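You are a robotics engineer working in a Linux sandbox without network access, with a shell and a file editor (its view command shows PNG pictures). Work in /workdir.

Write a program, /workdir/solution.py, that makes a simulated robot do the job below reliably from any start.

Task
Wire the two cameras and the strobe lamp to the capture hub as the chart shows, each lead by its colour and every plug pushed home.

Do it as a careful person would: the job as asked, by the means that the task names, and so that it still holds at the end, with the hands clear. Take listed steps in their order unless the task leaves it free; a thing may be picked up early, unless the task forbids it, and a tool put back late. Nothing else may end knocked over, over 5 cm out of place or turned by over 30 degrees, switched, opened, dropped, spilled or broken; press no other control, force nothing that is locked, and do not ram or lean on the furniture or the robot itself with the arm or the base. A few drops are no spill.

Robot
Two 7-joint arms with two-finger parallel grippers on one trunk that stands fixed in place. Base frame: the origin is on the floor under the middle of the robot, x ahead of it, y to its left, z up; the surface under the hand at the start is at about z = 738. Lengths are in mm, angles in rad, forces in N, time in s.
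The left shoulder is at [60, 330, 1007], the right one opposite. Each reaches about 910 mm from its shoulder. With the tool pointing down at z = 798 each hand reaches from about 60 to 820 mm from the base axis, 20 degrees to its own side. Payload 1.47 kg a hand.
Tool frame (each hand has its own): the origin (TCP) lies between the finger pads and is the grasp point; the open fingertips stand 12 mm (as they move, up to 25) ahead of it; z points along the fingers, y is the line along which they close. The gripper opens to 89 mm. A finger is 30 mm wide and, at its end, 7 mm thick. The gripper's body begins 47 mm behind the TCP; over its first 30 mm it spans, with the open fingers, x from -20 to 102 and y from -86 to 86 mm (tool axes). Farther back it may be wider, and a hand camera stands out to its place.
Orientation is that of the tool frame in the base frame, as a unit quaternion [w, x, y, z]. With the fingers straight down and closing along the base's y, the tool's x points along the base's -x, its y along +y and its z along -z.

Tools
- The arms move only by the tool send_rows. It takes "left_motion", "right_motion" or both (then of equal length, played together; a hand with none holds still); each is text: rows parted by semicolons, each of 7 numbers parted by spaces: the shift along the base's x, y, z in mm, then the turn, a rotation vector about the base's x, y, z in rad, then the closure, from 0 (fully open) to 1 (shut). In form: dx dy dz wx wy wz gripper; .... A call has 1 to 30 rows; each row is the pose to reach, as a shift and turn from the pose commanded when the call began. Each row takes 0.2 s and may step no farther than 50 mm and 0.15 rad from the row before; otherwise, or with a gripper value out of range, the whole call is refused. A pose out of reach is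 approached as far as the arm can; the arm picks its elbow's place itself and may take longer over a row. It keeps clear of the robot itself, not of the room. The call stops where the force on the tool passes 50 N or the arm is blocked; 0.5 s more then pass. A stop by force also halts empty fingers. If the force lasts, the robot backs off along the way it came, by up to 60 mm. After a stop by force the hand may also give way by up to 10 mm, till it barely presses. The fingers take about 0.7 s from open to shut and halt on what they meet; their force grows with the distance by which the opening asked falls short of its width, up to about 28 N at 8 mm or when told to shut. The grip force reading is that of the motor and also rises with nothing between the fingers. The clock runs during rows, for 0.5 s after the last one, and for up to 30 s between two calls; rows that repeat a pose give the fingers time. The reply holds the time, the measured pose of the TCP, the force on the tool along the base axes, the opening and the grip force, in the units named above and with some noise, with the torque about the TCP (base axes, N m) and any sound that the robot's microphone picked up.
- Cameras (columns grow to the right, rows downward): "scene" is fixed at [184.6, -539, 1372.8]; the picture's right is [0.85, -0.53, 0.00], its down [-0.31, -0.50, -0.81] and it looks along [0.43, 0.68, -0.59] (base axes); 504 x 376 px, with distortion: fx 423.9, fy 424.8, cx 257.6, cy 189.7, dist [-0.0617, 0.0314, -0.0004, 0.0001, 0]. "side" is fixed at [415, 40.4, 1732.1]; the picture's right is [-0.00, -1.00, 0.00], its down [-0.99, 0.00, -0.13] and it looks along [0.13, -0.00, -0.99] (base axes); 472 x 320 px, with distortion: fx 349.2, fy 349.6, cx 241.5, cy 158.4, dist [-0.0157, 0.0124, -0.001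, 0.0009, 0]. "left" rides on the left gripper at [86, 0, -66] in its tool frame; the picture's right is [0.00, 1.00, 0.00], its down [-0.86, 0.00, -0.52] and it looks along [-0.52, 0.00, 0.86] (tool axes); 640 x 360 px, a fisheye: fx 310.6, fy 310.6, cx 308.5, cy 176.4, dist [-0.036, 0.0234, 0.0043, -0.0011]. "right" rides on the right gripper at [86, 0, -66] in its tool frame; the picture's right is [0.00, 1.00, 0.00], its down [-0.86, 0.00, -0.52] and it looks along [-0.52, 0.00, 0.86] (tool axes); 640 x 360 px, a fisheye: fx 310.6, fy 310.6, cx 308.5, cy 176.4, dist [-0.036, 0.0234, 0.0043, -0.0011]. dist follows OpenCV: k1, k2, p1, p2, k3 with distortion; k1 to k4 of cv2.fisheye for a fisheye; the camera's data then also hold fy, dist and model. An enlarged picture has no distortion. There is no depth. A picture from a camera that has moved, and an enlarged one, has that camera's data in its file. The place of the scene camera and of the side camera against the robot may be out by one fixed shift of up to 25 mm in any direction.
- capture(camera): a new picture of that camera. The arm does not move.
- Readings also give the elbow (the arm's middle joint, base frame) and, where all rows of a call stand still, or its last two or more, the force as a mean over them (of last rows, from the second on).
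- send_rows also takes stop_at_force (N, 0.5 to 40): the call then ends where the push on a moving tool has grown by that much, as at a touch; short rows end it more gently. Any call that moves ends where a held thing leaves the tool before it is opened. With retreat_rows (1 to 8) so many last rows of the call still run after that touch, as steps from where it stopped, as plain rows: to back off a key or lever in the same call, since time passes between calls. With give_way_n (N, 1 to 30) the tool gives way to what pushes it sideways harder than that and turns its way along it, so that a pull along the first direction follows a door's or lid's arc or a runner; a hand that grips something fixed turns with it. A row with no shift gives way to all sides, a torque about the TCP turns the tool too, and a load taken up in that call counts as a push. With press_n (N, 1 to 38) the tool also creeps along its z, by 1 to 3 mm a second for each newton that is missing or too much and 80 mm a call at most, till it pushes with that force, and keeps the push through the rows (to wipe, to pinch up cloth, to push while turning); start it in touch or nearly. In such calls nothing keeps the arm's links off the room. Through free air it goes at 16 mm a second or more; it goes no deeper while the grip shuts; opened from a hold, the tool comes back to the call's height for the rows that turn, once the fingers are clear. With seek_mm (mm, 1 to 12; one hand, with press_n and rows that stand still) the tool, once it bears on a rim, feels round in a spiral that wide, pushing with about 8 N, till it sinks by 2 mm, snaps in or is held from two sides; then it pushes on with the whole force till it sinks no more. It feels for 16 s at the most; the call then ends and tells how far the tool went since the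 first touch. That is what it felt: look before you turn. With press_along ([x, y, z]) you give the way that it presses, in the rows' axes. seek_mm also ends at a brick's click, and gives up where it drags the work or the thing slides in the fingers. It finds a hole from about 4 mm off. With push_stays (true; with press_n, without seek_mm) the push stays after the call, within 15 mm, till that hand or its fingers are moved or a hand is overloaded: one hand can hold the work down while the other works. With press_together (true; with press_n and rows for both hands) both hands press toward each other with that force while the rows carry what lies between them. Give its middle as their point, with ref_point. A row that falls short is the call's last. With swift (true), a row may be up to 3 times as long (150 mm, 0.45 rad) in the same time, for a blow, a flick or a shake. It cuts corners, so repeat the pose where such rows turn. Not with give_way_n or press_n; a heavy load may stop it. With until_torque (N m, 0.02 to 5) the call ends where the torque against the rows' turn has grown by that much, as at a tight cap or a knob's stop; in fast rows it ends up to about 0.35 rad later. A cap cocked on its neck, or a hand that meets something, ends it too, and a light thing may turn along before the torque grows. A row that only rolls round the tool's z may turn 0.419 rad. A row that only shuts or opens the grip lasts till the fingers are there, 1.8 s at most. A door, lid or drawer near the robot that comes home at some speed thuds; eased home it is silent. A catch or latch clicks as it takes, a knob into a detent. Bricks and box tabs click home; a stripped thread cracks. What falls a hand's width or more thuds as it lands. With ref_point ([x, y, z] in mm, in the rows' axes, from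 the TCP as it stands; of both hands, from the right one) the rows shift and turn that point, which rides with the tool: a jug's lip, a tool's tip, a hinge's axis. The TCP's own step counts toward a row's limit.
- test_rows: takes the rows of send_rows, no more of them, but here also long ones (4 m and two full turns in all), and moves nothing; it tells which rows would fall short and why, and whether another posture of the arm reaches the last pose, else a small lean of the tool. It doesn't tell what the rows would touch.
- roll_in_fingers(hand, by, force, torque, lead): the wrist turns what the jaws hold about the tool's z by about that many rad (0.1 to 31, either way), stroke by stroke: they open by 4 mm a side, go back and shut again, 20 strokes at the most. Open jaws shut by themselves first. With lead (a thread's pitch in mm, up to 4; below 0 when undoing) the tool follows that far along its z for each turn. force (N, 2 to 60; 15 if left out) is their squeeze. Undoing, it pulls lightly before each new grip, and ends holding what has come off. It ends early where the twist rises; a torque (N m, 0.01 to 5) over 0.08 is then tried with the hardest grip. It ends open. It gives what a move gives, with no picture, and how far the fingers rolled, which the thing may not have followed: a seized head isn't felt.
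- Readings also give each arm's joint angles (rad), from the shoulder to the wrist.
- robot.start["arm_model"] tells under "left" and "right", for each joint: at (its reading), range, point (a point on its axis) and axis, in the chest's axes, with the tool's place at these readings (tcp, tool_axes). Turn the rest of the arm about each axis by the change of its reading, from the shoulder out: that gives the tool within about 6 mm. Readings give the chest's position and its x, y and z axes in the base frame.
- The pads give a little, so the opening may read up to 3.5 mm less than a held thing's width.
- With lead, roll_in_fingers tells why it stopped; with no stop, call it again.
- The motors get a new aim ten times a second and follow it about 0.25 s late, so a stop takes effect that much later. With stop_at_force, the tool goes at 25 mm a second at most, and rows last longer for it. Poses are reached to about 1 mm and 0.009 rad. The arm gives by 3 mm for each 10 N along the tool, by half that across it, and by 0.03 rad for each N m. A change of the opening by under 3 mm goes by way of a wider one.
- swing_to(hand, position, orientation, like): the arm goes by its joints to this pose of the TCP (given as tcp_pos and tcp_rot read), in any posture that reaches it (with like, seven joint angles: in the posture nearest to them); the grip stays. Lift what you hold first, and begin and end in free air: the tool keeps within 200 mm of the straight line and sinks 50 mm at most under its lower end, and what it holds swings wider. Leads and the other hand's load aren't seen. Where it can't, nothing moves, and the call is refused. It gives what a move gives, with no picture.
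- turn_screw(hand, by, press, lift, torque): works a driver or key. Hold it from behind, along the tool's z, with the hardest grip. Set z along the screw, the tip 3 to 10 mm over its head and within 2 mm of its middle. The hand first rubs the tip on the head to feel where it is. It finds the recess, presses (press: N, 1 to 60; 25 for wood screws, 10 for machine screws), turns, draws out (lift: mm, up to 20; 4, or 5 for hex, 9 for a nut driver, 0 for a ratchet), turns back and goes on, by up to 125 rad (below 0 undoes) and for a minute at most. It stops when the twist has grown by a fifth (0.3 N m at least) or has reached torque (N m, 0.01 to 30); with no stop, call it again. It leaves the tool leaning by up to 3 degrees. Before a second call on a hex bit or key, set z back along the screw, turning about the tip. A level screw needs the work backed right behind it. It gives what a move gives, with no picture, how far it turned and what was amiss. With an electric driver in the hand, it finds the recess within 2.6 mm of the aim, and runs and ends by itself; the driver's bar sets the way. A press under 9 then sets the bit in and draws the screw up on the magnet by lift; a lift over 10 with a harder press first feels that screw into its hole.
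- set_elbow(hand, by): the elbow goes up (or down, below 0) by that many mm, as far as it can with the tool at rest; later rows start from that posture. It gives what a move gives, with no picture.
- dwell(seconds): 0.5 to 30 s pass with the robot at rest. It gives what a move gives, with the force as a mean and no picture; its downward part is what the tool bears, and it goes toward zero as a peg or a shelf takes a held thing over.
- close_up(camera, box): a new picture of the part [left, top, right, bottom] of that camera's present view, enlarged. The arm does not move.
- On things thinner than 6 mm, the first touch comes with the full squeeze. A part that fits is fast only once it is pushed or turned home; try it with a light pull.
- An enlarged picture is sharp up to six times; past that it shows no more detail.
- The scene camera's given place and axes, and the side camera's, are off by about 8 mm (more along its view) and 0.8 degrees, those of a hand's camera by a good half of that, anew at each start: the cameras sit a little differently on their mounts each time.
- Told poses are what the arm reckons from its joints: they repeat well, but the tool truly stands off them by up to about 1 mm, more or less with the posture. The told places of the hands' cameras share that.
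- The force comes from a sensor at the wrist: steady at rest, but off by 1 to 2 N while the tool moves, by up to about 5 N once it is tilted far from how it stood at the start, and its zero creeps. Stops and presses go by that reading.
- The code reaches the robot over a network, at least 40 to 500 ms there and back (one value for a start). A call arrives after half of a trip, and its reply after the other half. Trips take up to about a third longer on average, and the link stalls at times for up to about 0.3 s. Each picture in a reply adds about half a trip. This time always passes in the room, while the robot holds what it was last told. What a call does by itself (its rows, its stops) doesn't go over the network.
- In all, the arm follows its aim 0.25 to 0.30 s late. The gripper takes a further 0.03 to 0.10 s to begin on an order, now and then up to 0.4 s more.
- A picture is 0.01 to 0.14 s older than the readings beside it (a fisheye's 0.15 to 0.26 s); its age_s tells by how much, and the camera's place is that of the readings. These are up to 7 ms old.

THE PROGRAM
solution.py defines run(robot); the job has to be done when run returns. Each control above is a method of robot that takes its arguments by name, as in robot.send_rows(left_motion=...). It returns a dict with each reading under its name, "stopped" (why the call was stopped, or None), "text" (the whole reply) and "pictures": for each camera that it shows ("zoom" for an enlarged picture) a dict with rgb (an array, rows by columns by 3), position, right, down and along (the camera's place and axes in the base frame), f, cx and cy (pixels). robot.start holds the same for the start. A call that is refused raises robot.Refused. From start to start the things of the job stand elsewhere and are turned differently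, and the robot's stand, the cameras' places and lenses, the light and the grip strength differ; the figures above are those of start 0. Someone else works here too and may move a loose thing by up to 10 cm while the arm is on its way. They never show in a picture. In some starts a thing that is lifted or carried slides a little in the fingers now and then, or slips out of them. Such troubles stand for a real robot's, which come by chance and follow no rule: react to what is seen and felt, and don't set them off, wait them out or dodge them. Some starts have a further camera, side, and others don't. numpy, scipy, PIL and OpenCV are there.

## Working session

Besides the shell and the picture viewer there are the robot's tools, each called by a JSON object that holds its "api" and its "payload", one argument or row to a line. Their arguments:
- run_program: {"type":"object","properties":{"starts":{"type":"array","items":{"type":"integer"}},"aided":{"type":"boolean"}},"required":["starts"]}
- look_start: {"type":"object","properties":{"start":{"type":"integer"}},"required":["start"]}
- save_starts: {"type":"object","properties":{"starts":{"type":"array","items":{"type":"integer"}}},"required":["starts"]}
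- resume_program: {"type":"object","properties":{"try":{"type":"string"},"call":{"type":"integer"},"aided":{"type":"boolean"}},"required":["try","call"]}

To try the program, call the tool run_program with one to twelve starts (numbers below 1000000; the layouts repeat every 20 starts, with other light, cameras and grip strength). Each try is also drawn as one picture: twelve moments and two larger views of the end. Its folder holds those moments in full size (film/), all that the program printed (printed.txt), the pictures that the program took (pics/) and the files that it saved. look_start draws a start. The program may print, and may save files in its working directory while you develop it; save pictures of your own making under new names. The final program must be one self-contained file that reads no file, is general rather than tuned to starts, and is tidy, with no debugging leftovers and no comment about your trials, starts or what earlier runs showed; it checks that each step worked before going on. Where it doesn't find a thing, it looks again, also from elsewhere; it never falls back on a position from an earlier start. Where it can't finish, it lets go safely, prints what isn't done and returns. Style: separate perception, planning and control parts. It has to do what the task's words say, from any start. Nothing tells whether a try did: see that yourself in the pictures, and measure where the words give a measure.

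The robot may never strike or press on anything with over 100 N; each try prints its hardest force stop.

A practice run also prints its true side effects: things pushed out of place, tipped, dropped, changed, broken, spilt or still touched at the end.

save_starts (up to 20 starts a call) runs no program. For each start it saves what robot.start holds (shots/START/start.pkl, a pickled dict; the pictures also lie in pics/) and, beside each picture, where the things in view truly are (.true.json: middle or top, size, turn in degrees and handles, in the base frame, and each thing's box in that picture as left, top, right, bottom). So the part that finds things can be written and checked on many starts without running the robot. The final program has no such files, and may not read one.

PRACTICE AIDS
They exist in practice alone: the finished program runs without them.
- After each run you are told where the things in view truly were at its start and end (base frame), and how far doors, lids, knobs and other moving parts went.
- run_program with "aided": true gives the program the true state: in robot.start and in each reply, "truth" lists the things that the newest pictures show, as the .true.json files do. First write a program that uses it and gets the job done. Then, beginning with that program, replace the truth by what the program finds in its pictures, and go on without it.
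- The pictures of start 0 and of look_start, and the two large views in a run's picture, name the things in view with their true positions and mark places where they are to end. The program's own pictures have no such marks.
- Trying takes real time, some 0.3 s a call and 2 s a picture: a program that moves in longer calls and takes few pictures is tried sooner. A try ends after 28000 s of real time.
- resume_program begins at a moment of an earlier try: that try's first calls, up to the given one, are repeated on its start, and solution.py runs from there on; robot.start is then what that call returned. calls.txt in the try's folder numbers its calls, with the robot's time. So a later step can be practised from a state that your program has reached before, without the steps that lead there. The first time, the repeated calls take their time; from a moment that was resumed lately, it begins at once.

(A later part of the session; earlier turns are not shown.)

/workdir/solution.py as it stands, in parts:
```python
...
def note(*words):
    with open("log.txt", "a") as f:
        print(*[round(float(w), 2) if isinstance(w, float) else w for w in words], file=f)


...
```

```bash
cd /workdir/dev; cat p2_see.py; cat dbg.py; cat short.py
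```

```text
# =============================================================================
# Perception
# =============================================================================

HUES = {"red": -3.0, "orange": 21.5, "yellow": 51.0, "green": 145.0, "blue": -142.0}
TABLE_TINT = np.array([0.05, 0.04])
CABLE_STEP = 4.0


def tint(rgb):
    """Colour without its brightness, as a point in a plane."""
    rgb = np.asarray(rgb, np.float32)
    red, green, blue = rgb[..., 0], rgb[..., 1], rgb[..., 2]
    return np.stack([red - (green + blue) / 2, 0.866 * (green - blue)], -1) / (rgb.sum(-1, keepdims=True) + 30)


class View:
    """A picture of a hand camera. mount corrects the camera's told place; ground is the table's tint."""

    def __init__(self, picture, mount=np.zeros(6), ground=TABLE_TINT):
        self.rgb = np.asarray(picture["rgb"], np.float32)
        axes = np.array([picture["right"], picture["down"], picture["along"]], float).T
        self.told = Pose(np.array(picture["position"], float), Rotation.from_matrix(axes).as_matrix())
        self.camera = self.told.nudged(mount)
        self.focal = np.array([picture["f"], picture.get("fy", picture["f"])])
        self.centre = np.array([picture["cx"], picture["cy"]])
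        self.fisheye = picture["dist"] if picture.get("model") == "fisheye" else None
        self.ground = ground
        self._colours = None

    def project(self, points, camera=None):
        seen = (camera or self.camera).local(points)
        if self.fisheye is None:
            flat = seen[..., :2] / np.maximum(seen[..., 2:], 1e-3)
        else:
            radius = np.maximum(np.linalg.norm(seen[..., :2], axis=-1, keepdims=True), 1e-9)
            angle = np.arctan2(radius, seen[..., 2:])
            flat = seen[..., :2] / radius * angle * np.polyval([*self.fisheye[::-1], 1], angle ** 2)
        return flat * self.focal + self.centre

    def shows(self, points, margin=2):
        pixels = self.project(points)
        return ((pixels >= margin) & (pixels < np.array(self.rgb.shape[1::-1]) - margin)).all(-1)

    def pixels_per_mm(self, point):
        ends = self.project([point, point + self.camera.axes[:, 0]])
        return np.linalg.norm(ends[1] - ends[0])

    def sample(self, image, points):
        return sample(image, self.project(points))

    def colour(self, name):
        """How much each pixel looks like that lead's colour, from 0 to 1."""
        if self._colours is None:
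            away = tint(cv2.GaussianBlur(self.rgb, (0, 0), 0.6)) - self.ground
            strength = np.clip((np.linalg.norm(away, axis=-1) - 0.05) / 0.11, 0, 1)
            hue = np.arctan2(away[..., 1], away[..., 0])
            off = np.abs(wrap(hue[..., None] - np.radians(list(HUES.values()))))
            nearest = np.where(off.min(-1) < 0.45, off.argmin(-1), -1)
            self._colours = {key: np.float32(strength * (nearest == index)) for index, key in enumerate(HUES)}
        return self._colours[name]

    def other_colours(self, name):
        """Where things of the other leads' colours are, without the fringes that colours have."""
        others = sum(self.colour(other) for other in LEADS if other != name)
        return cv2.morphologyEx(others, cv2.MORPH_OPEN, np.ones((5, 5) if self.fisheye is None else (2, 2)))


def sample(image, pixels):
    """The image at a grid (rows, columns, 2) of pixel places."""
    pixels = np.float32(np.clip(pixels, -1e4, 1e4))
    return cv2.remap(image, pixels[..., 0], pixels[..., 1], cv2.INTER_LINEAR)


def grid(first, second):
    return np.stack(np.meshgrid(first, second, indexing="ij"), -1)


def level_grid(xs, ys, height):
    return np.dstack([grid(xs, ys), np.full((len(xs), len(ys)), height)])


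# ---- the row of devices and its sockets ----

def find_row(views, table):
    """Rough pose of the row (the middle socket of the hub, x inward), from the two coloured cameras."""
    step = 2.0
    xs, ys = np.arange(350.0, 950.0, step), np.arange(-600.0, 600.0, step)
    score = 0.0
    for colour in ("red", "blue"):
        middle, width = DEVICES[colour + " camera"]
        size = (int(width / step) | 1, int(DEVICE_DEPTH / step) | 1)
        covers = [np.mean([cv2.blur(view.sample(view.colour(colour), level_grid(
            xs + DEVICE_DEPTH / 2, ys + middle, table + height)), size) for height in (3, DEVICE_HEIGHT)], 0)
            for view in views]
        score = score + np.max(covers, 0) / 2
    if score.max() < 0.65:
        return None
    x, y = ndimage.center_of_mass(np.maximum(score - score.max() + 0.02, 0))
    return Pose(np.array([xs[0] + x * step, ys[0] + y * step, table + SOCKET_HEIGHT]), np.eye(3))


def socket_pose(row, name):
    return row.moved(y=SOCKETS[name][0])


def table_tint(view, row):
    points = row.place(level_grid(np.arange(-200.0, -40, 4), np.arange(-280.0, 220, 4), -SOCKET_HEIGHT))
    return np.median(tint(view.sample(view.rgb, points))[view.shows(points)], 0)


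def rim_points(kind):
    """Points on a socket's light rim, across and up from its middle, and the outward normals there."""
    half = np.array(RIM[kind]) / 2
    if kind == ROUND:
        turn = np.linspace(0, 2 * np.pi, 48, endpoint=False)
        normals = np.stack([np.cos(turn), np.sin(turn)], -1)
        return normals * half, normals
    normals = np.repeat([[1.0, 0], [0, 1], [-1, 0], [0, -1]], 12, 0)
    along = np.tile(np.linspace(-0.8, 0.8, 12), 4)[:, None] * normals[:, ::-1]
    return (normals + along) * half, normals


class SocketPatch:
    """The device's face around a socket's expected pose, seen square on, with thin light lines brought out."""
    PIXEL, HALF_RIM = 0.125, 64

    def __init__(self, view, socket, kind, reach):
        self.socket, self.kind, self.reach = socket, kind, int(reach / self.PIXEL)
        span = np.arange(-self.reach - self.HALF_RIM, self.reach + self.HALF_RIM + 1) * self.PIXEL
        points = socket.place(np.roll(level_grid(span, span, 0.0), 1, -1))
        light = np.log(view.sample(view.rgb, points).min(-1) + 12)
        self.ridge = (cv2.GaussianBlur(light, (0, 0), 1.6) - cv2.GaussianBlur(light, (0, 0), 4.5)) * view.shows(points)
        stencil = np.zeros((2 * self.HALF_RIM + 1,) * 2, np.float32)
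        stencil[tuple((np.round(rim_points(kind)[0] / self.PIXEL).astype(int) + self.HALF_RIM).T)] = 1
        self.scores = cv2.matchTemplate(np.float32(np.clip(self.ridge / 0.04, -1, 1)), stencil / stencil.sum(), cv2.TM_CCORR)

    def locate(self, near=(0.0, 0.0), within=np.inf, least=0.7):
        """The middle of the rim on the expected face, or None."""
        span = np.arange(-self.reach, self.reach + 1) * self.PIXEL
        offsets = grid(span, span)
        scores = np.where(np.linalg.norm(offsets - near, axis=-1) <= within, self.scores, -1)
        if scores.max() < least:
            return None
        offset = offsets.reshape(-1, 2)[scores.argmax()]
        points, normals = rim_points(self.kind)
        steps = np.linspace(-0.7, 0.7, 29)
        places = (points + offset)[:, None] + normals[:, None] * steps[:, None]
        crest = steps[sample(self.ridge, places[..., ::-1] / self.PIXEL + self.reach + self.HALF_RIM).argmax(1)]
        terms = np.hstack([normals, normals ** 2])
        fit = least_squares(lambda x: terms @ x - crest, np.zeros(4), loss="cauchy", f_scale=0.08)
        if np.median(np.abs(fit.fun)) > 0.12:
            return None
        return self.socket.place([0, *(offset + fit.x[:2])])


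def find_sockets(view, row, reach):
    """Pixel places of the sockets that the view shows within reach of where they are expected."""
    patches = {name: SocketPatch(view, socket_pose(row, name), kind, reach)
               for name, (_, kind) in SOCKETS.items() if view.shows(socket_pose(row, name).at, 25)}
    if not patches:
        return {}
    together = sum(ndimage.maximum_filter(patch.scores, 17) for patch in patches.values())
    peak = np.unravel_index(ndimage.uniform_filter(together, 9).argmax(), together.shape)
    shared = (np.array(peak) - len(together) // 2) * SocketPatch.PIXEL
    found = {name: patch.locate(shared, 4.0) for name, patch in patches.items()}
    return {name: view.project(point) for name, point in found.items() if point is not None}


def find_finger_corners(view, hand):
    """Pixel places of the FINGER_CORNERS of the shut hand against the table, or None."""
    cell, half, reach = 0.08, 20, 190
    span = (np.arange(-reach, reach) + 0.5) * cell
    light = cv2.GaussianBlur(view.rgb.max(-1), (0, 0), 0.7)
    edge = np.zeros((2 * half, 2 * half), np.float32)
    edge[half - 5:half, :half], edge[half:half + 5, :half] = 1, -1
    corners = hand.place(FINGER_CORNERS)
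    scales = np.array([view.pixels_per_mm(corner) for corner in corners])
    scores = []
    for pixel, scale, side in zip(view.project(corners), scales, np.sign(FINGER_CORNERS[:, 1]).astype(int)):
        patch = sample(light, pixel + grid(span, span)[..., ::-1] * scale)
        top, flank = (cv2.matchTemplate(patch, kernel[:, ::side] / (5 * half), cv2.TM_CCORR).clip(0)
                      for kernel in (edge, edge.T[::-1, ::-1]))
        scores.append(np.sqrt(top * flank))
    together = sum(np.sqrt(ndimage.maximum_filter(score, 45)) for score in scores)
    cells = grid(*[np.arange(len(together))] * 2).reshape(-1, 2)
    near = np.abs(cells - cells[ndimage.uniform_filter(together, 15).argmax()]).max(1) < 25
    scores = np.reshape(scores, (len(corners), -1)) * near
    if scores.max(1).min() < 15:
        return None
    return view.project(corners) + (cells[scores.argmax(1), ::-1] + half - reach) * cell * scales[:, None]


def fit_rig(fingers, sightings, row, table=None):
    """The camera's mount and the row's pose that best explain what was seen.

    fingers is (view, corners, their pixels); sightings is [(view, {socket: pixel})].
    """
    def unpack(x):
        return x[:6], Pose(row.at + x[6:9], attitude(row.angles()[0] + x[9]))

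    def misfit(x):
        mount, fitted = unpack(x)
        view, corners, pixels = fingers
        errors = [mount / [5, 5, 5, 0.006, 0.006, 0.006], x[6:9] / 30, [fitted.angles()[0] / 0.01],
                  (view.project(corners, view.told.nudged(mount)) - pixels).ravel() / (0.0006 * view.focal[0])]
        for view, pixels in sightings:
            seen = view.project([socket_pose(fitted, name).at for name in pixels], view.told.nudged(mount))
            errors.append((seen - list(pixels.values())).ravel() / (0.002 * view.focal[0]))
        if table is not None:
            errors.append([(fitted.at[2] - SOCKET_HEIGHT - table) / 0.25])
        return np.concatenate(errors)

    return unpack(least_squares(misfit, np.zeros(10), loss="soft_l1", x_scale="jac").x)


# ---- plugs ----

def rings(*sections):
    """Corners of a twelve-sided solid of revolution with these (x, radius) sections."""
    turn = np.arange(12) * np.pi / 6
    return np.vstack([np.stack([np.full(12, x), r * np.cos(turn), r * np.sin(turn)], -1) for x, r in sections])


def rounded_box(size, radius):
    ball = np.array([v for v in itertools.product((0, 0.5, 1), repeat=3) if max(v) == 1])
    corner = np.array(size) / 2 - radius + radius * ball / np.linalg.norm(ball, axis=1, keepdims=True)
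    return np.vstack([corner * signs for signs in itertools.product((1, -1), repeat=3)]) - [size[0] / 2, 0, 0]


BODY = {ROUND: rings((0, 6.7), (-0.8, 7.5), (0.8 - BODY_LENGTH, 7.5), (-BODY_LENGTH, 6.7)),
        SQUARE: rounded_box((BODY_LENGTH, BODY_WIDTH[SQUARE], BODY_HEIGHT), 2.0)}
SLEEVE = rings((-BODY_LENGTH, 4.82), (-PLUG_LENGTH, 2.97))
CABLE_END = rings((-PLUG_LENGTH, CABLE_RADIUS), (-PLUG_LENGTH - 8, CABLE_RADIUS + 0.4))


def outline(view, pose, kind):
    """Points (in the plug's axes) that make its coloured outline in the view, and their pixel normals."""
    solids = [BODY[kind], SLEEVE, CABLE_END]
    pixels = [np.float32(view.project(pose.place(solid))) for solid in solids]
    hulls = [cv2.convexHull(p, returnPoints=False).ravel() for p in pixels]
    spacing = 0.9 * view.pixels_per_mm(pose.at)
    points, normals = [], []
    for index in range(2):
        solid, flat, hull = solids[index], pixels[index], hulls[index]
        edges = np.roll(flat[hull], -1, 0) - flat[hull]
        lengths = np.maximum(np.linalg.norm(edges, axis=1), 1e-6)
        marks = np.arange(0, lengths.sum(), spacing)
        edge = np.searchsorted(np.cumsum(lengths), marks).clip(max=len(hull) - 1)
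        part = (1 - (np.cumsum(lengths)[edge] - marks) / lengths[edge])[:, None]
        places = flat[hull[edge]] + part * edges[edge]
        bare = np.array([all(cv2.pointPolygonTest(pixels[other][hulls[other]], tuple(map(float, place)), True) < -0.5 * spacing
                             for other in range(3) if other != index) for place in places])
        points.append(((1 - part) * solid[hull[edge]] + part * solid[np.roll(hull, -1)[edge]])[bare])
        normals.append((edges[edge, ::-1] * [1, -1] / lengths[edge, None])[bare])
    return np.vstack(points), np.vstack(normals)


def find_edges(view, colour, pixels, normals, reach, scale):
    """Along each normal, the pixel at which the colour ends, and whether there is one within reach (mm)."""
    step = 0.5
    side = max(int(0.8 * scale / step), 3)
    count = int(reach * scale / step) + side
    steps = np.arange(-count, count + 1) * step
    places = pixels[:, None] + normals[:, None] * steps[:, None]
    kernel = np.r_[np.ones(side), 0, -np.ones(side)] / side
    fall = ndimage.correlate1d(sample(view.colour(colour), places), kernel, axis=1, mode="nearest")
    rough = (fall * (1 - 0.4 * np.abs(steps) / steps[-1])).argmax(1)
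    change = ndimage.gaussian_filter1d(sample(view.rgb, places), 1.8, axis=1, order=1)
    near = np.abs(np.arange(len(steps)) - rough[:, None]) <= max(0.35 * scale, 1.5) / step
    sharp = np.where(near, (change ** 2).sum(-1), 0) ** 2
    offset = (sharp * steps).sum(1) / np.maximum(sharp.sum(1), 1e-9)
    within = ((places >= 0) & (places <= np.array(view.rgb.shape[1::-1]) - 1)).all((1, 2))
    return pixels + normals * offset[:, None], within & (fall[np.arange(len(rough)), rough] > 0.3)


def fit_plug(views, colour, guess, spread, part=None, coverable=True):
    """The plug's pose that fits its outline in the views, and the share of the outline that agrees.

    spread says how far the pose may well be from the guess, along and about the plug's own axes.
    part picks the points of the outline that count. Where other leads can cover it, their edges are left out.
    """
    middle = Pose(np.array([-BODY_LENGTH / 2, 0, 0]), np.eye(3))
    back = middle.inverse()
    covers = [view.other_colours(colour) * coverable for view in views]
    step, share = np.zeros(6), 0.0
    for reach in (4.0, 2.5, 1.2, 0.7):
        pose = (guess * middle).nudged(step) * back
        matches, total = [], 0
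        for view, cover in zip(views, covers):
            points, normals = outline(view, pose, LEADS[colour])
            if part:
                points, normals = points[part(points)], normals[part(points)]
            scale, pixels = view.pixels_per_mm(pose.at), view.project(pose.place(points))
            edges, found = find_edges(view, colour, pixels, normals, reach, scale)
            bare = sample(cover, np.stack([pixels, edges + scale * normals], 1)).max(1) < 0.5
            matches.append((view, points[found & bare], normals[found & bare], edges[found & bare], scale))
            total += max(bare.sum(), len(points) / 2)

        def gaps(x):
            moved = (guess * middle).nudged(x) * back
            return np.concatenate([((view.project(moved.place(points)) - edges) * normals).sum(1) / scale
                                   for view, points, normals, edges, scale in matches])

        def misfit(x):
            errors = gaps(x) / (0.2 * reach)
            return np.r_[np.sign(errors) * np.sqrt(np.log1p(errors ** 2)), x / spread]

        step = least_squares(misfit, step, x_scale=spread, max_nfev=15).x
        share = np.sum(np.abs(gaps(step)) < 0.45) / total
    return (guess * middle).nudged(step) * back, share


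def fit_held_plug(view, colour, guess):
    """The pose of a plug between the fingers, or None. Its flanks are left out, as the pads mirror its colour."""
    def ends(points):
        return np.abs(points[:, 1]) < BODY_WIDTH[LEADS[colour]] / 2 - 1.2

    for x, z, pitch in itertools.product((0.0, -6.0, 6.0), (0.0, -4.0), (0.0, 0.2, -0.2)):
        start = guess * Pose(np.array([x - 20, 0, z]), attitude(0, pitch)).moved(20)
        plug, share = fit_plug([view], colour, start, np.array([3, 1, 3, 0.02, 0.08, 0.03]), ends, coverable=False)
        if share > 0.8:
            return plug
    return None


def find_seated_plug(view, colour, socket):
    """The plug's pose in that socket's axes, by its rear; None where no plug is in it."""
    fits = [fit_plug([view], colour, socket.moved(-gap), np.array([4, 1, 0.5, 0.02, 0.02, 0.04]),
                     lambda points: points[:, 0] < -24) for gap in (0.0, 6.0)]
    plug, share = max(fits, key=lambda fit: fit[1])
    note("   seat", socket.local(plug.at), np.degrees(plug.angles()), round(share, 2))
    return socket.inverse() * plug if share > 0.6 else None


def plug_stencils(yaw, cell):
    """Weights around a body's middle that sum to 1: over a plug lying at that yaw, and around it."""
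    span = np.arange(-40.0, 40.1, cell)
    along, across = np.moveaxis(grid(span, span) @ attitude(yaw)[:2, :2], -1, 0)
    along, across = along - BODY_LENGTH / 2, np.abs(across)
    inside = [(0.75, (along < -1) & (along > 1 - BODY_LENGTH) & (across < 6.5)),
              (0.25, (along < -BODY_LENGTH) & (along > -PLUG_LENGTH - 4) & (across < 2.5))]
    around = [(0.3, (along < -BODY_LENGTH - 4) & (along > -PLUG_LENGTH - 6) & (across > 5.5) & (across < 10)),
              (0.4, (along > 2) & (along < 10) & (across < 8)),
              (0.3, (along < 0) & (along > -BODY_LENGTH) & (across > 9) & (across < 14))]
    return [np.float32(sum(weight * part / part.sum() for weight, part in parts)) for parts in (inside, around)]


def silhouette(view, solids):
    """The pixels that these convex solids cover."""
    mask = np.zeros(view.rgb.shape[:2], np.float32)
    for corners in solids:
        cv2.fillConvexPoly(mask, cv2.convexHull(np.int32(np.round(view.project(corners)).clip(-5000, 5000))), 1.0)
    return mask


def fixtures(row, wired):
    """The two coloured cameras and the seated plugs, as solids."""
    boxes = [((0, DEVICE_DEPTH), (middle - width / 2, middle + width / 2), (-SOCKET_HEIGHT, DEVICE_HEIGHT - SOCKET_HEIGHT))
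             for name, (middle, width) in DEVICES.items() if "camera" in name]
    boxes += [((-FLANGE, 0), across, (-SOCKET_HEIGHT, 4 - SOCKET_HEIGHT)) for _, across, _ in boxes]
    boxes += [((-PLUG_LENGTH, 0), (SOCKETS[name][0] - 9, SOCKETS[name][0] + 9), (-8, 8)) for name in wired]
    return [row.place(list(itertools.product(*box))) for box in boxes]


def find_plugs(view, colour, row, wired, count, near=None):
    """Poses of up to so many plugs of a colour that lie in front of the row, or right near a place."""
    cell, level = 1.25, BODY_HEIGHT / 2 - SOCKET_HEIGHT
    xs, ys = np.arange(-360.0, -FLANGE, cell), np.arange(-460.0, 400.0, cell)
    if near is not None:
        xs, ys = (np.arange(-55.0, 55.0, cell) + middle for middle in row.local(near)[:2])
    points = row.place(level_grid(xs, ys, level))
    fixed = silhouette(view, [solid for solid in fixtures(row, wired) if view.shows(solid).any()])
    own = view.sample(view.colour(colour) * (1 - fixed), points)
    others = view.sample(np.maximum(view.other_colours(colour), fixed), points)
    region = ndimage.find_objects(np.uint8(ndimage.maximum_filter(ndimage.minimum_filter(own, 3) > 0.4, 41)))
    if not (count and region):
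        return []
    points, own, others = points[region[0]], own[region[0]], others[region[0]]
    yaws, scores = np.arange(48) * np.pi / 24, []
    for inside, around in (plug_stencils(yaw, cell) for yaw in yaws):
        bare, covered, beside = (cv2.filter2D(image, -1, stencil, borderType=cv2.BORDER_CONSTANT)
                                 for image, stencil in ((own, inside), (others, inside), (own, around)))
        scores.append((bare > 0.45) * (bare + 0.9 * np.minimum(covered, 0.35) - 0.75 * beside))
    best, turn, found = np.max(scores, 0), np.argmax(scores, 0), []
    if near is not None:
        best[np.linalg.norm(points - near, axis=-1) > 22] = 0
    while len(found) < count and best.max() > 0.6:
        i, j = np.unravel_index(best.argmax(), best.shape)
        middle = Pose(points[i, j], row.axes @ attitude(yaws[turn[i, j]]))
        found.append(middle.moved(BODY_LENGTH / 2))
        away = np.abs(middle.local(points))
        best[(away[..., 0] < 28) & (away[..., 1] < 12)] = 0
    return found


def trace_cable(views, colour, plug, table, length=104.0):
    """Points, CABLE_STEP apart, along the first stretch of the cable behind a lying plug."""
    images = [cv2.GaussianBlur(view.colour(colour) + 0.6 * view.other_colours(colour), (0, 0),
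                               1.3 * view.pixels_per_mm(plug.at)) for view in views]
    turns, climbs = grid(np.linspace(-0.24, 0.24, 13), [-1.0, 0.0, 1.0]).reshape(-1, 2).T
    paths, headings, scores = plug.place([[[-PLUG_LENGTH, 0, 0]]]), plug.angles()[:1] + np.pi, np.zeros(1)
    for _ in range(int(length / CABLE_STEP)):
        headings = headings[:, None] + turns
        heights = np.maximum(paths[:, -1, 2:] + climbs, table + CABLE_RADIUS)
        ends = np.dstack([paths[:, -1:, :2] + CABLE_STEP * np.dstack([np.cos(headings), np.sin(headings)]), heights])
        fits = [np.where(view.shows(ends, 12), view.sample(image, ends), np.nan) for view, image in zip(views, images)]
        scores = scores[:, None] + np.nanmean([*fits, 0 * heights], 0) - 1.5 * turns ** 2 - 0.003 * (heights - table)
        _, distinct = np.unique(np.round(np.dstack([ends, 10 * headings]).reshape(-1, 4)[np.argsort(-scores, None)[:3000]]),
                                axis=0, return_index=True)
        kept = np.unravel_index(np.argsort(-scores, None)[np.sort(distinct)[:200]], scores.shape)
        paths, headings, scores = np.hstack([paths[kept[0]], ends[kept][:, None]]), headings[kept], scores[kept]
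    return paths[0]


def find_crossing(views, colour, plugs, table):
    """Where the cables behind a lead's two plugs cross: each one's place and way there. None where they do not."""
    cables = [trace_cable(views, colour, plug, table) for plug in plugs]
    gaps = np.linalg.norm(cables[0][:, None, :2] - cables[1][None, :, :2], axis=-1)
    strands = [(cable[index], np.gradient(cable, axis=0)[index] / CABLE_STEP)
               for cable, index in zip(cables, np.unravel_index(gaps.argmin(), gaps.shape))]
    return strands if gaps.min() < CABLE_STEP and abs(np.cross(strands[0][1], strands[1][1])[2]) > 0.3 else None


def upper_strand(view, colour, strands):
    """Which of two crossing strands lies on top: its shading runs through the crossing unbroken."""
    scale = view.pixels_per_mm(strands[0][0])
    inner = np.float32(ndimage.distance_transform_edt(view.colour(colour) > 0.5) > 0.5 * scale)
    light = cv2.GaussianBlur(np.log(view.rgb.sum(-1) + 30), (0, 0), 0.2 * scale)
    breaks = []
    for place, way in strands:
        strip = place + grid(np.arange(-8, 8.1, 0.25), np.linspace(-1.2, 1.2, 7)) @ [way, np.cross(UP, way)]
        weights = view.sample(inner, strip)[1:]
        breaks.append(np.sum(weights * np.diff(view.sample(light, strip), axis=0) ** 2) / (weights.sum() + 1))
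    note("   strands", np.array(breaks) * 1e5)
    return int(np.argmin(breaks))


def clear_spot(view, row, near):
    """The place on the table in front of the row, near that place along it, that lies farthest from all leads."""
    cell = 2.0
    xs, ys = np.arange(-260.0, 0, cell), np.arange(-200.0, 200, cell) + near
    points = row.place(level_grid(xs, ys, -SOCKET_HEIGHT))
    cover = sum(view.sample(view.colour(colour), points) for colour in LEADS)
    room = np.minimum(ndimage.distance_transform_edt(cover < 0.3) * cell, 40)
    inside = (np.abs(xs + 110) < 75)[:, None] & (np.abs(ys - near) < 90)
    return points.reshape(-1, 3)[np.argmax(room * inside - 0.01 * np.abs(ys - near))]


class Clutter:
    """What lies around a plug and its cable.

    At each of its places, tops is how high it may reach, low how high its low part, and solid whether it is a plug.
    """
    LEVELS = np.array([2.0, 5.0, 8.0, 12.0, 16.5, 20.0, 24.0, 28.0, 32.0, 36.0, 40.0, 44.0])

    def __init__(self, views, colour, plug, cable, table, neighbours):
        frame = Pose(np.r_[plug.at[:2], table], attitude(plug.angles()[0]))
        floor = frame.place(level_grid(np.arange(-165.0, 60.0), np.arange(-85.0, 86.0), 0.0))
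        points = np.concatenate([floor + level * UP for level in self.LEVELS])
        possible, seen = True, False
        for view in views:
            own, scale = silhouette(view, map(plug.place, (BODY[LEADS[colour]], SLEEVE))), view.pixels_per_mm(plug.at)
            cv2.polylines(own, [np.int32(np.round(view.project(cable)))], False, 1.0, int(5 * scale))
            own = cv2.dilate(own, np.ones((3, 3)), iterations=int(scale) + 1)
            same = view.colour(colour)
            strange, hidden = np.moveaxis(view.sample(np.dstack(
                [view.other_colours(colour) + same * (1 - own), same]), points) > 0.3, -1, 0)
            possible, seen = possible & (strange | hidden | ~view.shows(points)), seen | strange
        filled = (possible & seen).reshape(len(self.LEVELS), -1)
        floor = floor.reshape(-1, 3)
        solid = np.zeros(len(floor), bool)
        for name, pose in neighbours:
            x, y, _ = pose.local(floor).T
            solid |= (x > -BODY_LENGTH - 2) & (x < 2) & (np.abs(y) < BODY_WIDTH[LEADS[name]] / 2 + 3)
            filled[:3] |= (x > 0) & (x < TIP_LENGTH[LEADS[name]]) & (np.abs(y) < RIM[LEADS[name]][0] / 2)
        taken = filled.any(0)
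        heights = filled[:, taken] * (self.LEVELS[:, None] + CABLE_RADIUS)
        self.places, self.solid, self.tops, self.low = floor[taken], solid[taken], heights.max(0), heights[:4].max(0)


np.set_printoptions(suppress=True, precision=1, linewidth=250)
_N = [0]


def note(*words):
    with open("log.txt", "a") as f:
        print(*[round(float(w), 2) if isinstance(w, float) else w for w in words], file=f)


def describe(g):
    return g and f"back {g.back} p {g.pitch:.2f} open {g.opening:.0f} lev {g.level} land {g.land and np.round(g.land)}"


def keep(view, cl, plug, cable, g, colour):
    im = np.uint8(view.rgb).copy()
    im2 = np.zeros_like(im)
    for u, a, b in zip(view.project(cl.places + 7 * UP), cl.tops, cl.low):
        cv2.circle(im2, tuple(map(int, u)), 3, (int(b * 18), 0, int(a * 5.5)), -1)
    for i in (im, im2):
        for u in view.project(np.vstack([cable, plug.place(outline(view, plug, LEADS[colour])[0])])):
            cv2.circle(i, tuple(map(int, u)), 2, (255, 255, 255), -1)
        for sh, h, col in ([((0, 0), g.opening / 2, (255, 255, 255))] + ([(g.land, 0, (0, 255, 255))] if g.land else [])) if g else []:
            for s in (-1, 1):
                cv2.polylines(i, [np.int32(view.project(g.spot.moved(*sh).place([[-16, s * h, 2], [16, s * h, 2], [16, s * (h + 6.5), 2], [-16, s * (h + 6.5), 2]])))], True, col, 2)
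    _N[0] += 1
    cv2.imwrite(f"clutter{_N[0]:02d}_{colour}.png", cv2.resize(np.hstack([im, im2])[..., ::-1], None, fx=0.5, fy=0.5, interpolation=cv2.INTER_AREA))
import sys,re
out=[];cur='';st=None
def nums(s): return [float(x) for x in re.findall(r'-?\d+\.?\d*',s)]
def ab(name): return ''.join(w[0] if w.islower() else w[:2] for w in name.split())
for l in open(sys.argv[1]):
    l=l.rstrip()
    if l.startswith('FIND'):
        if cur: out.append(cur)
        cur=l.split()[1][0]+':'+('[]' if l.endswith('[]') else ''); st=None
    elif l.startswith(' study'):
        name,_,l=l[7:].partition(' : '); n=nums(l); g='none'
        if 'back' in l:
            m=re.match(r'back (\S+) p (\S+) open (\S+) lev (\S+) land (None|\[.*\]) (\S+)',l[l.find('back'):])
            g=('C' if m[1]=='None' else 'P'+m[1].split('.')[0])+('' if m[5]=='None' else 'sw')+f' c{float(m[6]):.0f}'
        s=f'{ab(name)} {l[0]}({n[0]:.0f},{n[1]:.0f},{n[3]:.0f}°)'+(f' s{n[6]}' if n[6]<0.7 else '')+(f' z{n[2]}' if abs(n[2]-7.5)>2.5 else '')+('' if g=='P21 c0' else ' '+g)
        if st and st.startswith(ab(name)): cur=cur.replace(st,'+')
        elif st: cur+=' / '
        cur+=s; st=s
    elif l.startswith(' dragged'):
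        n=nums(l); cur+=' mv'+('' if max(map(abs,n[3:6]))<3 else f'!{n[3:6]}')
    elif l.startswith(' carried'):
        if 'False' in l: cur+=' SNAG'
    elif l.startswith(' held'):
        n=nums(l)
        if 'None' in l: cur+=' held:'+('noplug' if '] None' in l.split('socket')[0] else '')+('nosock' if l.endswith('None') else '')
        elif abs(n[3]-n[0])>3 or abs(n[5]-n[2])>2.5: cur+=f' slid({n[3]-n[0]:.0f},{n[5]-n[2]:.0f},{n[7]:.0f}°)'
    elif l.startswith(' guarded'):
        n=nums(l)
        if n[0]>6: cur+=f' MISS{n[0]}'
    elif l.startswith(' sought'): cur+=f' SEEK{nums(l)[0]}'
    elif l.startswith(' pushed'): cur+=' ok' if 'True' in l else ' NOSNAP'
    elif l.startswith('TROUBLE'): cur+=' '+l[:60]
    elif l.startswith('inspect'):
        name,_,g=l[8:].partition(' : '); g=g.split()
        if g[0]=='None' or abs(float(g[1]))>3 or (float(g[0])>1.5 if g[2]=='None' else float(g[0])-float(g[2])>0.8): cur+=f' [{ab(name)} {" ".join(g)}]'
    elif not re.match(r'(swing|table|rig|   seat|   halt| down| closed)',l): cur+=' {'+l.strip()[:140]+'}'
out.append(cur)
print(' | '.join(o for o in out if len(o)>2))
```

```bash
cd /workdir; cat > dev/undef.py <<'EOF'
import ast, sys, builtins, symtable
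src = open(sys.argv[1]).read()
top = symtable.symtable(src, "s", "exec")
defined = {s.get_name() for s in top.get_symbols() if s.is_assigned() or s.is_imported() or s.is_namespace()}
used = set()
def walk(t):
    for s in t.get_symbols():
        if s.is_referenced() and (s.is_global() or t is top):
            used.add(s.get_name())
            if s.get_name() not in defined and not hasattr(builtins, s.get_name()):
                print("undefined", s.get_name(), "in", t.get_name(), t.get_lineno())
        if t.get_type() == "function" and s.is_local() and not s.is_referenced() and s.get_name() not in ("_", ".0", "self"):
            if not any(s.get_name() in [x.get_name() for x in c.get_symbols()] for c in t.get_children()):
                print("unused local", s.get_name(), "in", t.get_name(), t.get_lineno())
    for c in t.get_children():
        walk(c)
walk(top)
print("unused globals", sorted(defined - used))
tree = ast.parse(src)
attrs = {n.attr for n in ast.walk(tree) if isinstance(n, ast.Attribute)}
for c in tree.body:
    if isinstance(c, ast.ClassDef):
        for f in c.body:
            if isinstance(f, ast.FunctionDef) and not f.name.startswith("__") and f.name not in attrs:
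                print("unused method", c.name, f.name)
print("long lines", [i + 1 for i, l in enumerate(src.split("\n")) if len(l) > 120 and "note(" not in l])
EOF
python3 dev/undef.py solution.py
```

```text
unused local strength in colour 146
unused local nearest in colour 146
unused local middle in find_row 179
unused local size in find_row 179
unused local view in find_row 179
unused local view in find_sockets 251
unused local row in find_sockets 251
unused local reach in find_sockets 251
unused local shared in find_sockets 251
unused local turn in rings 313
unused local corner in rounded_box 319
unused local coverable in fit_plug 371
unused local moved in gaps 394
unused local view in find_seated_plug 421
unused local colour in find_seated_plug 421
unused local row in fixtures 451
unused local colour in trace_cable 491
unused local views in find_crossing 510
unused local colour in find_crossing 510
unused local table in find_crossing 510
unused local colour in sockets_of 602
unused local row in still_to_lay_back 623
unused local at in view_pose 642
unused local yaw in view_pose 642
unused local spot in cable_grasps 707
unused local bother in cable_grasps 707
unused local robot in __init__ 948
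unused globals ['run']
long lines [230, 346, 453, 503, 816, 1076, 1331, 1392, 1394, 1396]
```

{"api": "run_program", "payload": {
  "starts": [12,3]
}}

```text
start 12: the program ran to its end; ended at 494 s after 258 calls; force stops 0; side effects: none; picture: runs/018_start12/film.png
truly, at the start (base frame, mm): red lead middle [452.0, 85.0, 747.0]; red plug middle [541.0, 99.0, 748.0], turned 107.0 degrees; red plug middle [540.0, 49.0, 747.0], turned 61.0 degrees; green lead middle [492.0, 196.0, 743.0]; green plug middle [593.0, 215.0, 747.0], turned -94.0 degrees; green plug middle [589.0, 163.0, 747.0], turned -94.0 degrees; blue lead middle [509.0, -45.0, 743.0]; blue plug middle [608.0, -22.0, 747.0], turned -87.0 degrees; blue plug middle [605.0, -72.0, 747.0], turned -92.0 degrees; orange lead middle [485.0, -240.0, 744.0]; orange plug middle [586.0, -265.0, 748.0], turned -118.0 degrees; orange plug middle [560.0, -311.0, 747.0], turned -119.0 degrees; yellow lead middle [508.0, -170.0, 743.0]; yellow plug middle [593.0, -116.0, 747.0], turned -72.0 degrees; yellow plug middle [609.0, -165.0, 747.0], turned -72.0 degrees; marker block middle [564.0, 355.0, 752.0], turned -96.0 degrees
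truly, at the end (base frame, mm): red lead middle [564.0, 111.0, 769.0]; red plug middle [652.0, 24.0, 778.0], turned 90.0 degrees; red plug middle [652.0, 197.0, 778.0], turned 90.0 degrees; green lead middle [555.0, 111.0, 767.0]; green plug middle [654.0, 153.0, 778.0], turned -90.0 degrees; green plug middle [654.0, 68.0, 778.0], turned -90.0 degrees; blue lead middle [558.0, -129.0, 763.0]; blue plug middle [652.0, -64.0, 778.0], turned -90.0 degrees; blue plug middle [652.0, -193.0, 779.0], turned -90.0 degrees; orange lead middle [571.0, -128.0, 770.0]; orange plug middle [654.0, -20.0, 778.0], turned -90.0 degrees; orange plug middle [654.0, -237.0, 778.0], turned -90.0 degrees; yellow lead middle [570.0, -212.0, 765.0]; yellow plug middle [652.0, -108.0, 779.0], turned -89.0 degrees; yellow plug middle [652.0, -317.0, 778.0], turned -90.0 degrees; marker block middle [509.0, 455.0, 752.0], turned -6.0 degrees
all ten plugs are home

start 3: the program ran to its end; ended at 541 s after 277 calls; force stops 0; side effects: none; picture: runs/018_start3/film.png
truly, at the start (base frame, mm): red lead middle [492.0, 138.0, 743.0]; red plug middle [591.0, 156.0, 747.0], turned -95.0 degrees; red plug middle [587.0, 104.0, 747.0], turned -95.0 degrees; green lead middle [553.0, 316.0, 743.0]; green plug middle [654.0, 295.0, 747.0], turned -116.0 degrees; green plug middle [631.0, 248.0, 747.0], turned -116.0 degrees; blue lead middle [548.0, 19.0, 743.0]; blue plug middle [640.0, 60.0, 747.0], turned -81.0 degrees; blue plug middle [648.0, 9.0, 747.0], turned -81.0 degrees; orange lead middle [550.0, -198.0, 743.0]; orange plug middle [653.0, -191.0, 747.0], turned -101.0 degrees; orange plug middle [643.0, -242.0, 747.0], turned -101.0 degrees; yellow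 lead middle [537.0, -104.0, 747.0]; yellow plug middle [633.0, -79.0, 747.0], turned 112.0 degrees; yellow plug middle [621.0, -126.0, 748.0], turned 65.0 degrees
truly, at the end (base frame, mm): red lead middle [614.0, 210.0, 761.0]; red plug middle [702.0, 297.0, 778.0], turned -90.0 degrees; red plug middle [702.0, 124.0, 778.0], turned -91.0 degrees; green lead middle [606.0, 211.0, 763.0]; green plug middle [704.0, 253.0, 778.0], turned -90.0 degrees; green plug middle [704.0, 168.0, 778.0], turned -90.0 degrees; blue lead middle [608.0, -29.0, 765.0]; blue plug middle [702.0, 36.0, 778.0], turned -90.0 degrees; blue plug middle [702.0, -93.0, 778.0], turned -91.0 degrees; orange lead middle [621.0, -29.0, 771.0]; orange plug middle [704.0, 80.0, 778.0], turned -90.0 degrees; orange plug middle [704.0, -137.0, 778.0], turned -90.0 degrees; yellow lead middle [620.0, -112.0, 772.0]; yellow plug middle [702.0, -217.0, 778.0], turned 89.0 degrees; yellow plug middle [702.0, -8.0, 778.0], turned 90.0 degrees; marker block middle [559.0, 555.0, 752.0], turned -6.0 degrees
all ten plugs are home
```

```bash
cd /workdir/dev; cat short.sh; sh short.sh 018_start12 018_start3
```

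```text
#!/bin/sh
# compact view of a run's log
for r in "$@"; do echo "== $r: $(wc -l < /workdir/runs/$r/calls.txt) calls; $(tail -1 /workdir/runs/$r/printed.txt)"; python3 /workdir/dev/short.py /workdir/runs/$r/log.txt; done
== 018_start12: 258 calls; all ten plugs are home
o:+bcDA r(-96,-298,-29°) mv | y:hFL r(-59,-91,18°) P21 c8 ok | y:sFL r(-31,-150,-9°) ok | b:bcSY r(-46,-53,-2°) ok | b:hSYB r(-45,-2,42°) ok | g:hDAA l(-64,182,-5°) mv | g:+hDAA l(-180,127,-53°) P21sw c52 mv | g:rcDA l(-134,226,-2°) mv | r: {strands [38.2  0.7]} {CROSSED red 1} {strands [38.2  0.7]}rcSY l(-112,61,-29°) ok | r:hSYA l(-94,100,-17°) ok | g:hDAA l(-174,151,-7°) ok | g:rcDA l(-146,236,69°) ok | o:hDAB r(-156,-244,-7°) ok | o:bcDA r(-170,-209,-85°) P21 c10 ok
== 018_start3: 277 calls; all ten plugs are home
o:+bcDA r(-63,-325,-11°) mv | o:+hDAB l(-131,-264,-13°) mv | y: {strands [ 0.4 36.9]} {CROSSED yellow 0} {strands [ 0.4 36.9]}sFL r(-68,-154,20°) ok | y:hFL r(-64,-200,6°) ok | b:+bcSY r(-54,-68,9°) C c94 mv | b:bcSY r(-95,-78,6°) ok | b:hSYB r(-67,-17,44°) ok | g:hDAA l(-74,161,-26°) mv | r:hSYA l(-115,23,-5°) ok | r:rcSY l(-56,117,21°) ok | g:hDAA l(-176,151,-1°) ok | g:rcDA l(-138,229,65°) ok | o:+hDAB l(-167,-234,-0°) ok | o:bcDA r(-168,-206,-85°) P21 c10 ok
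```

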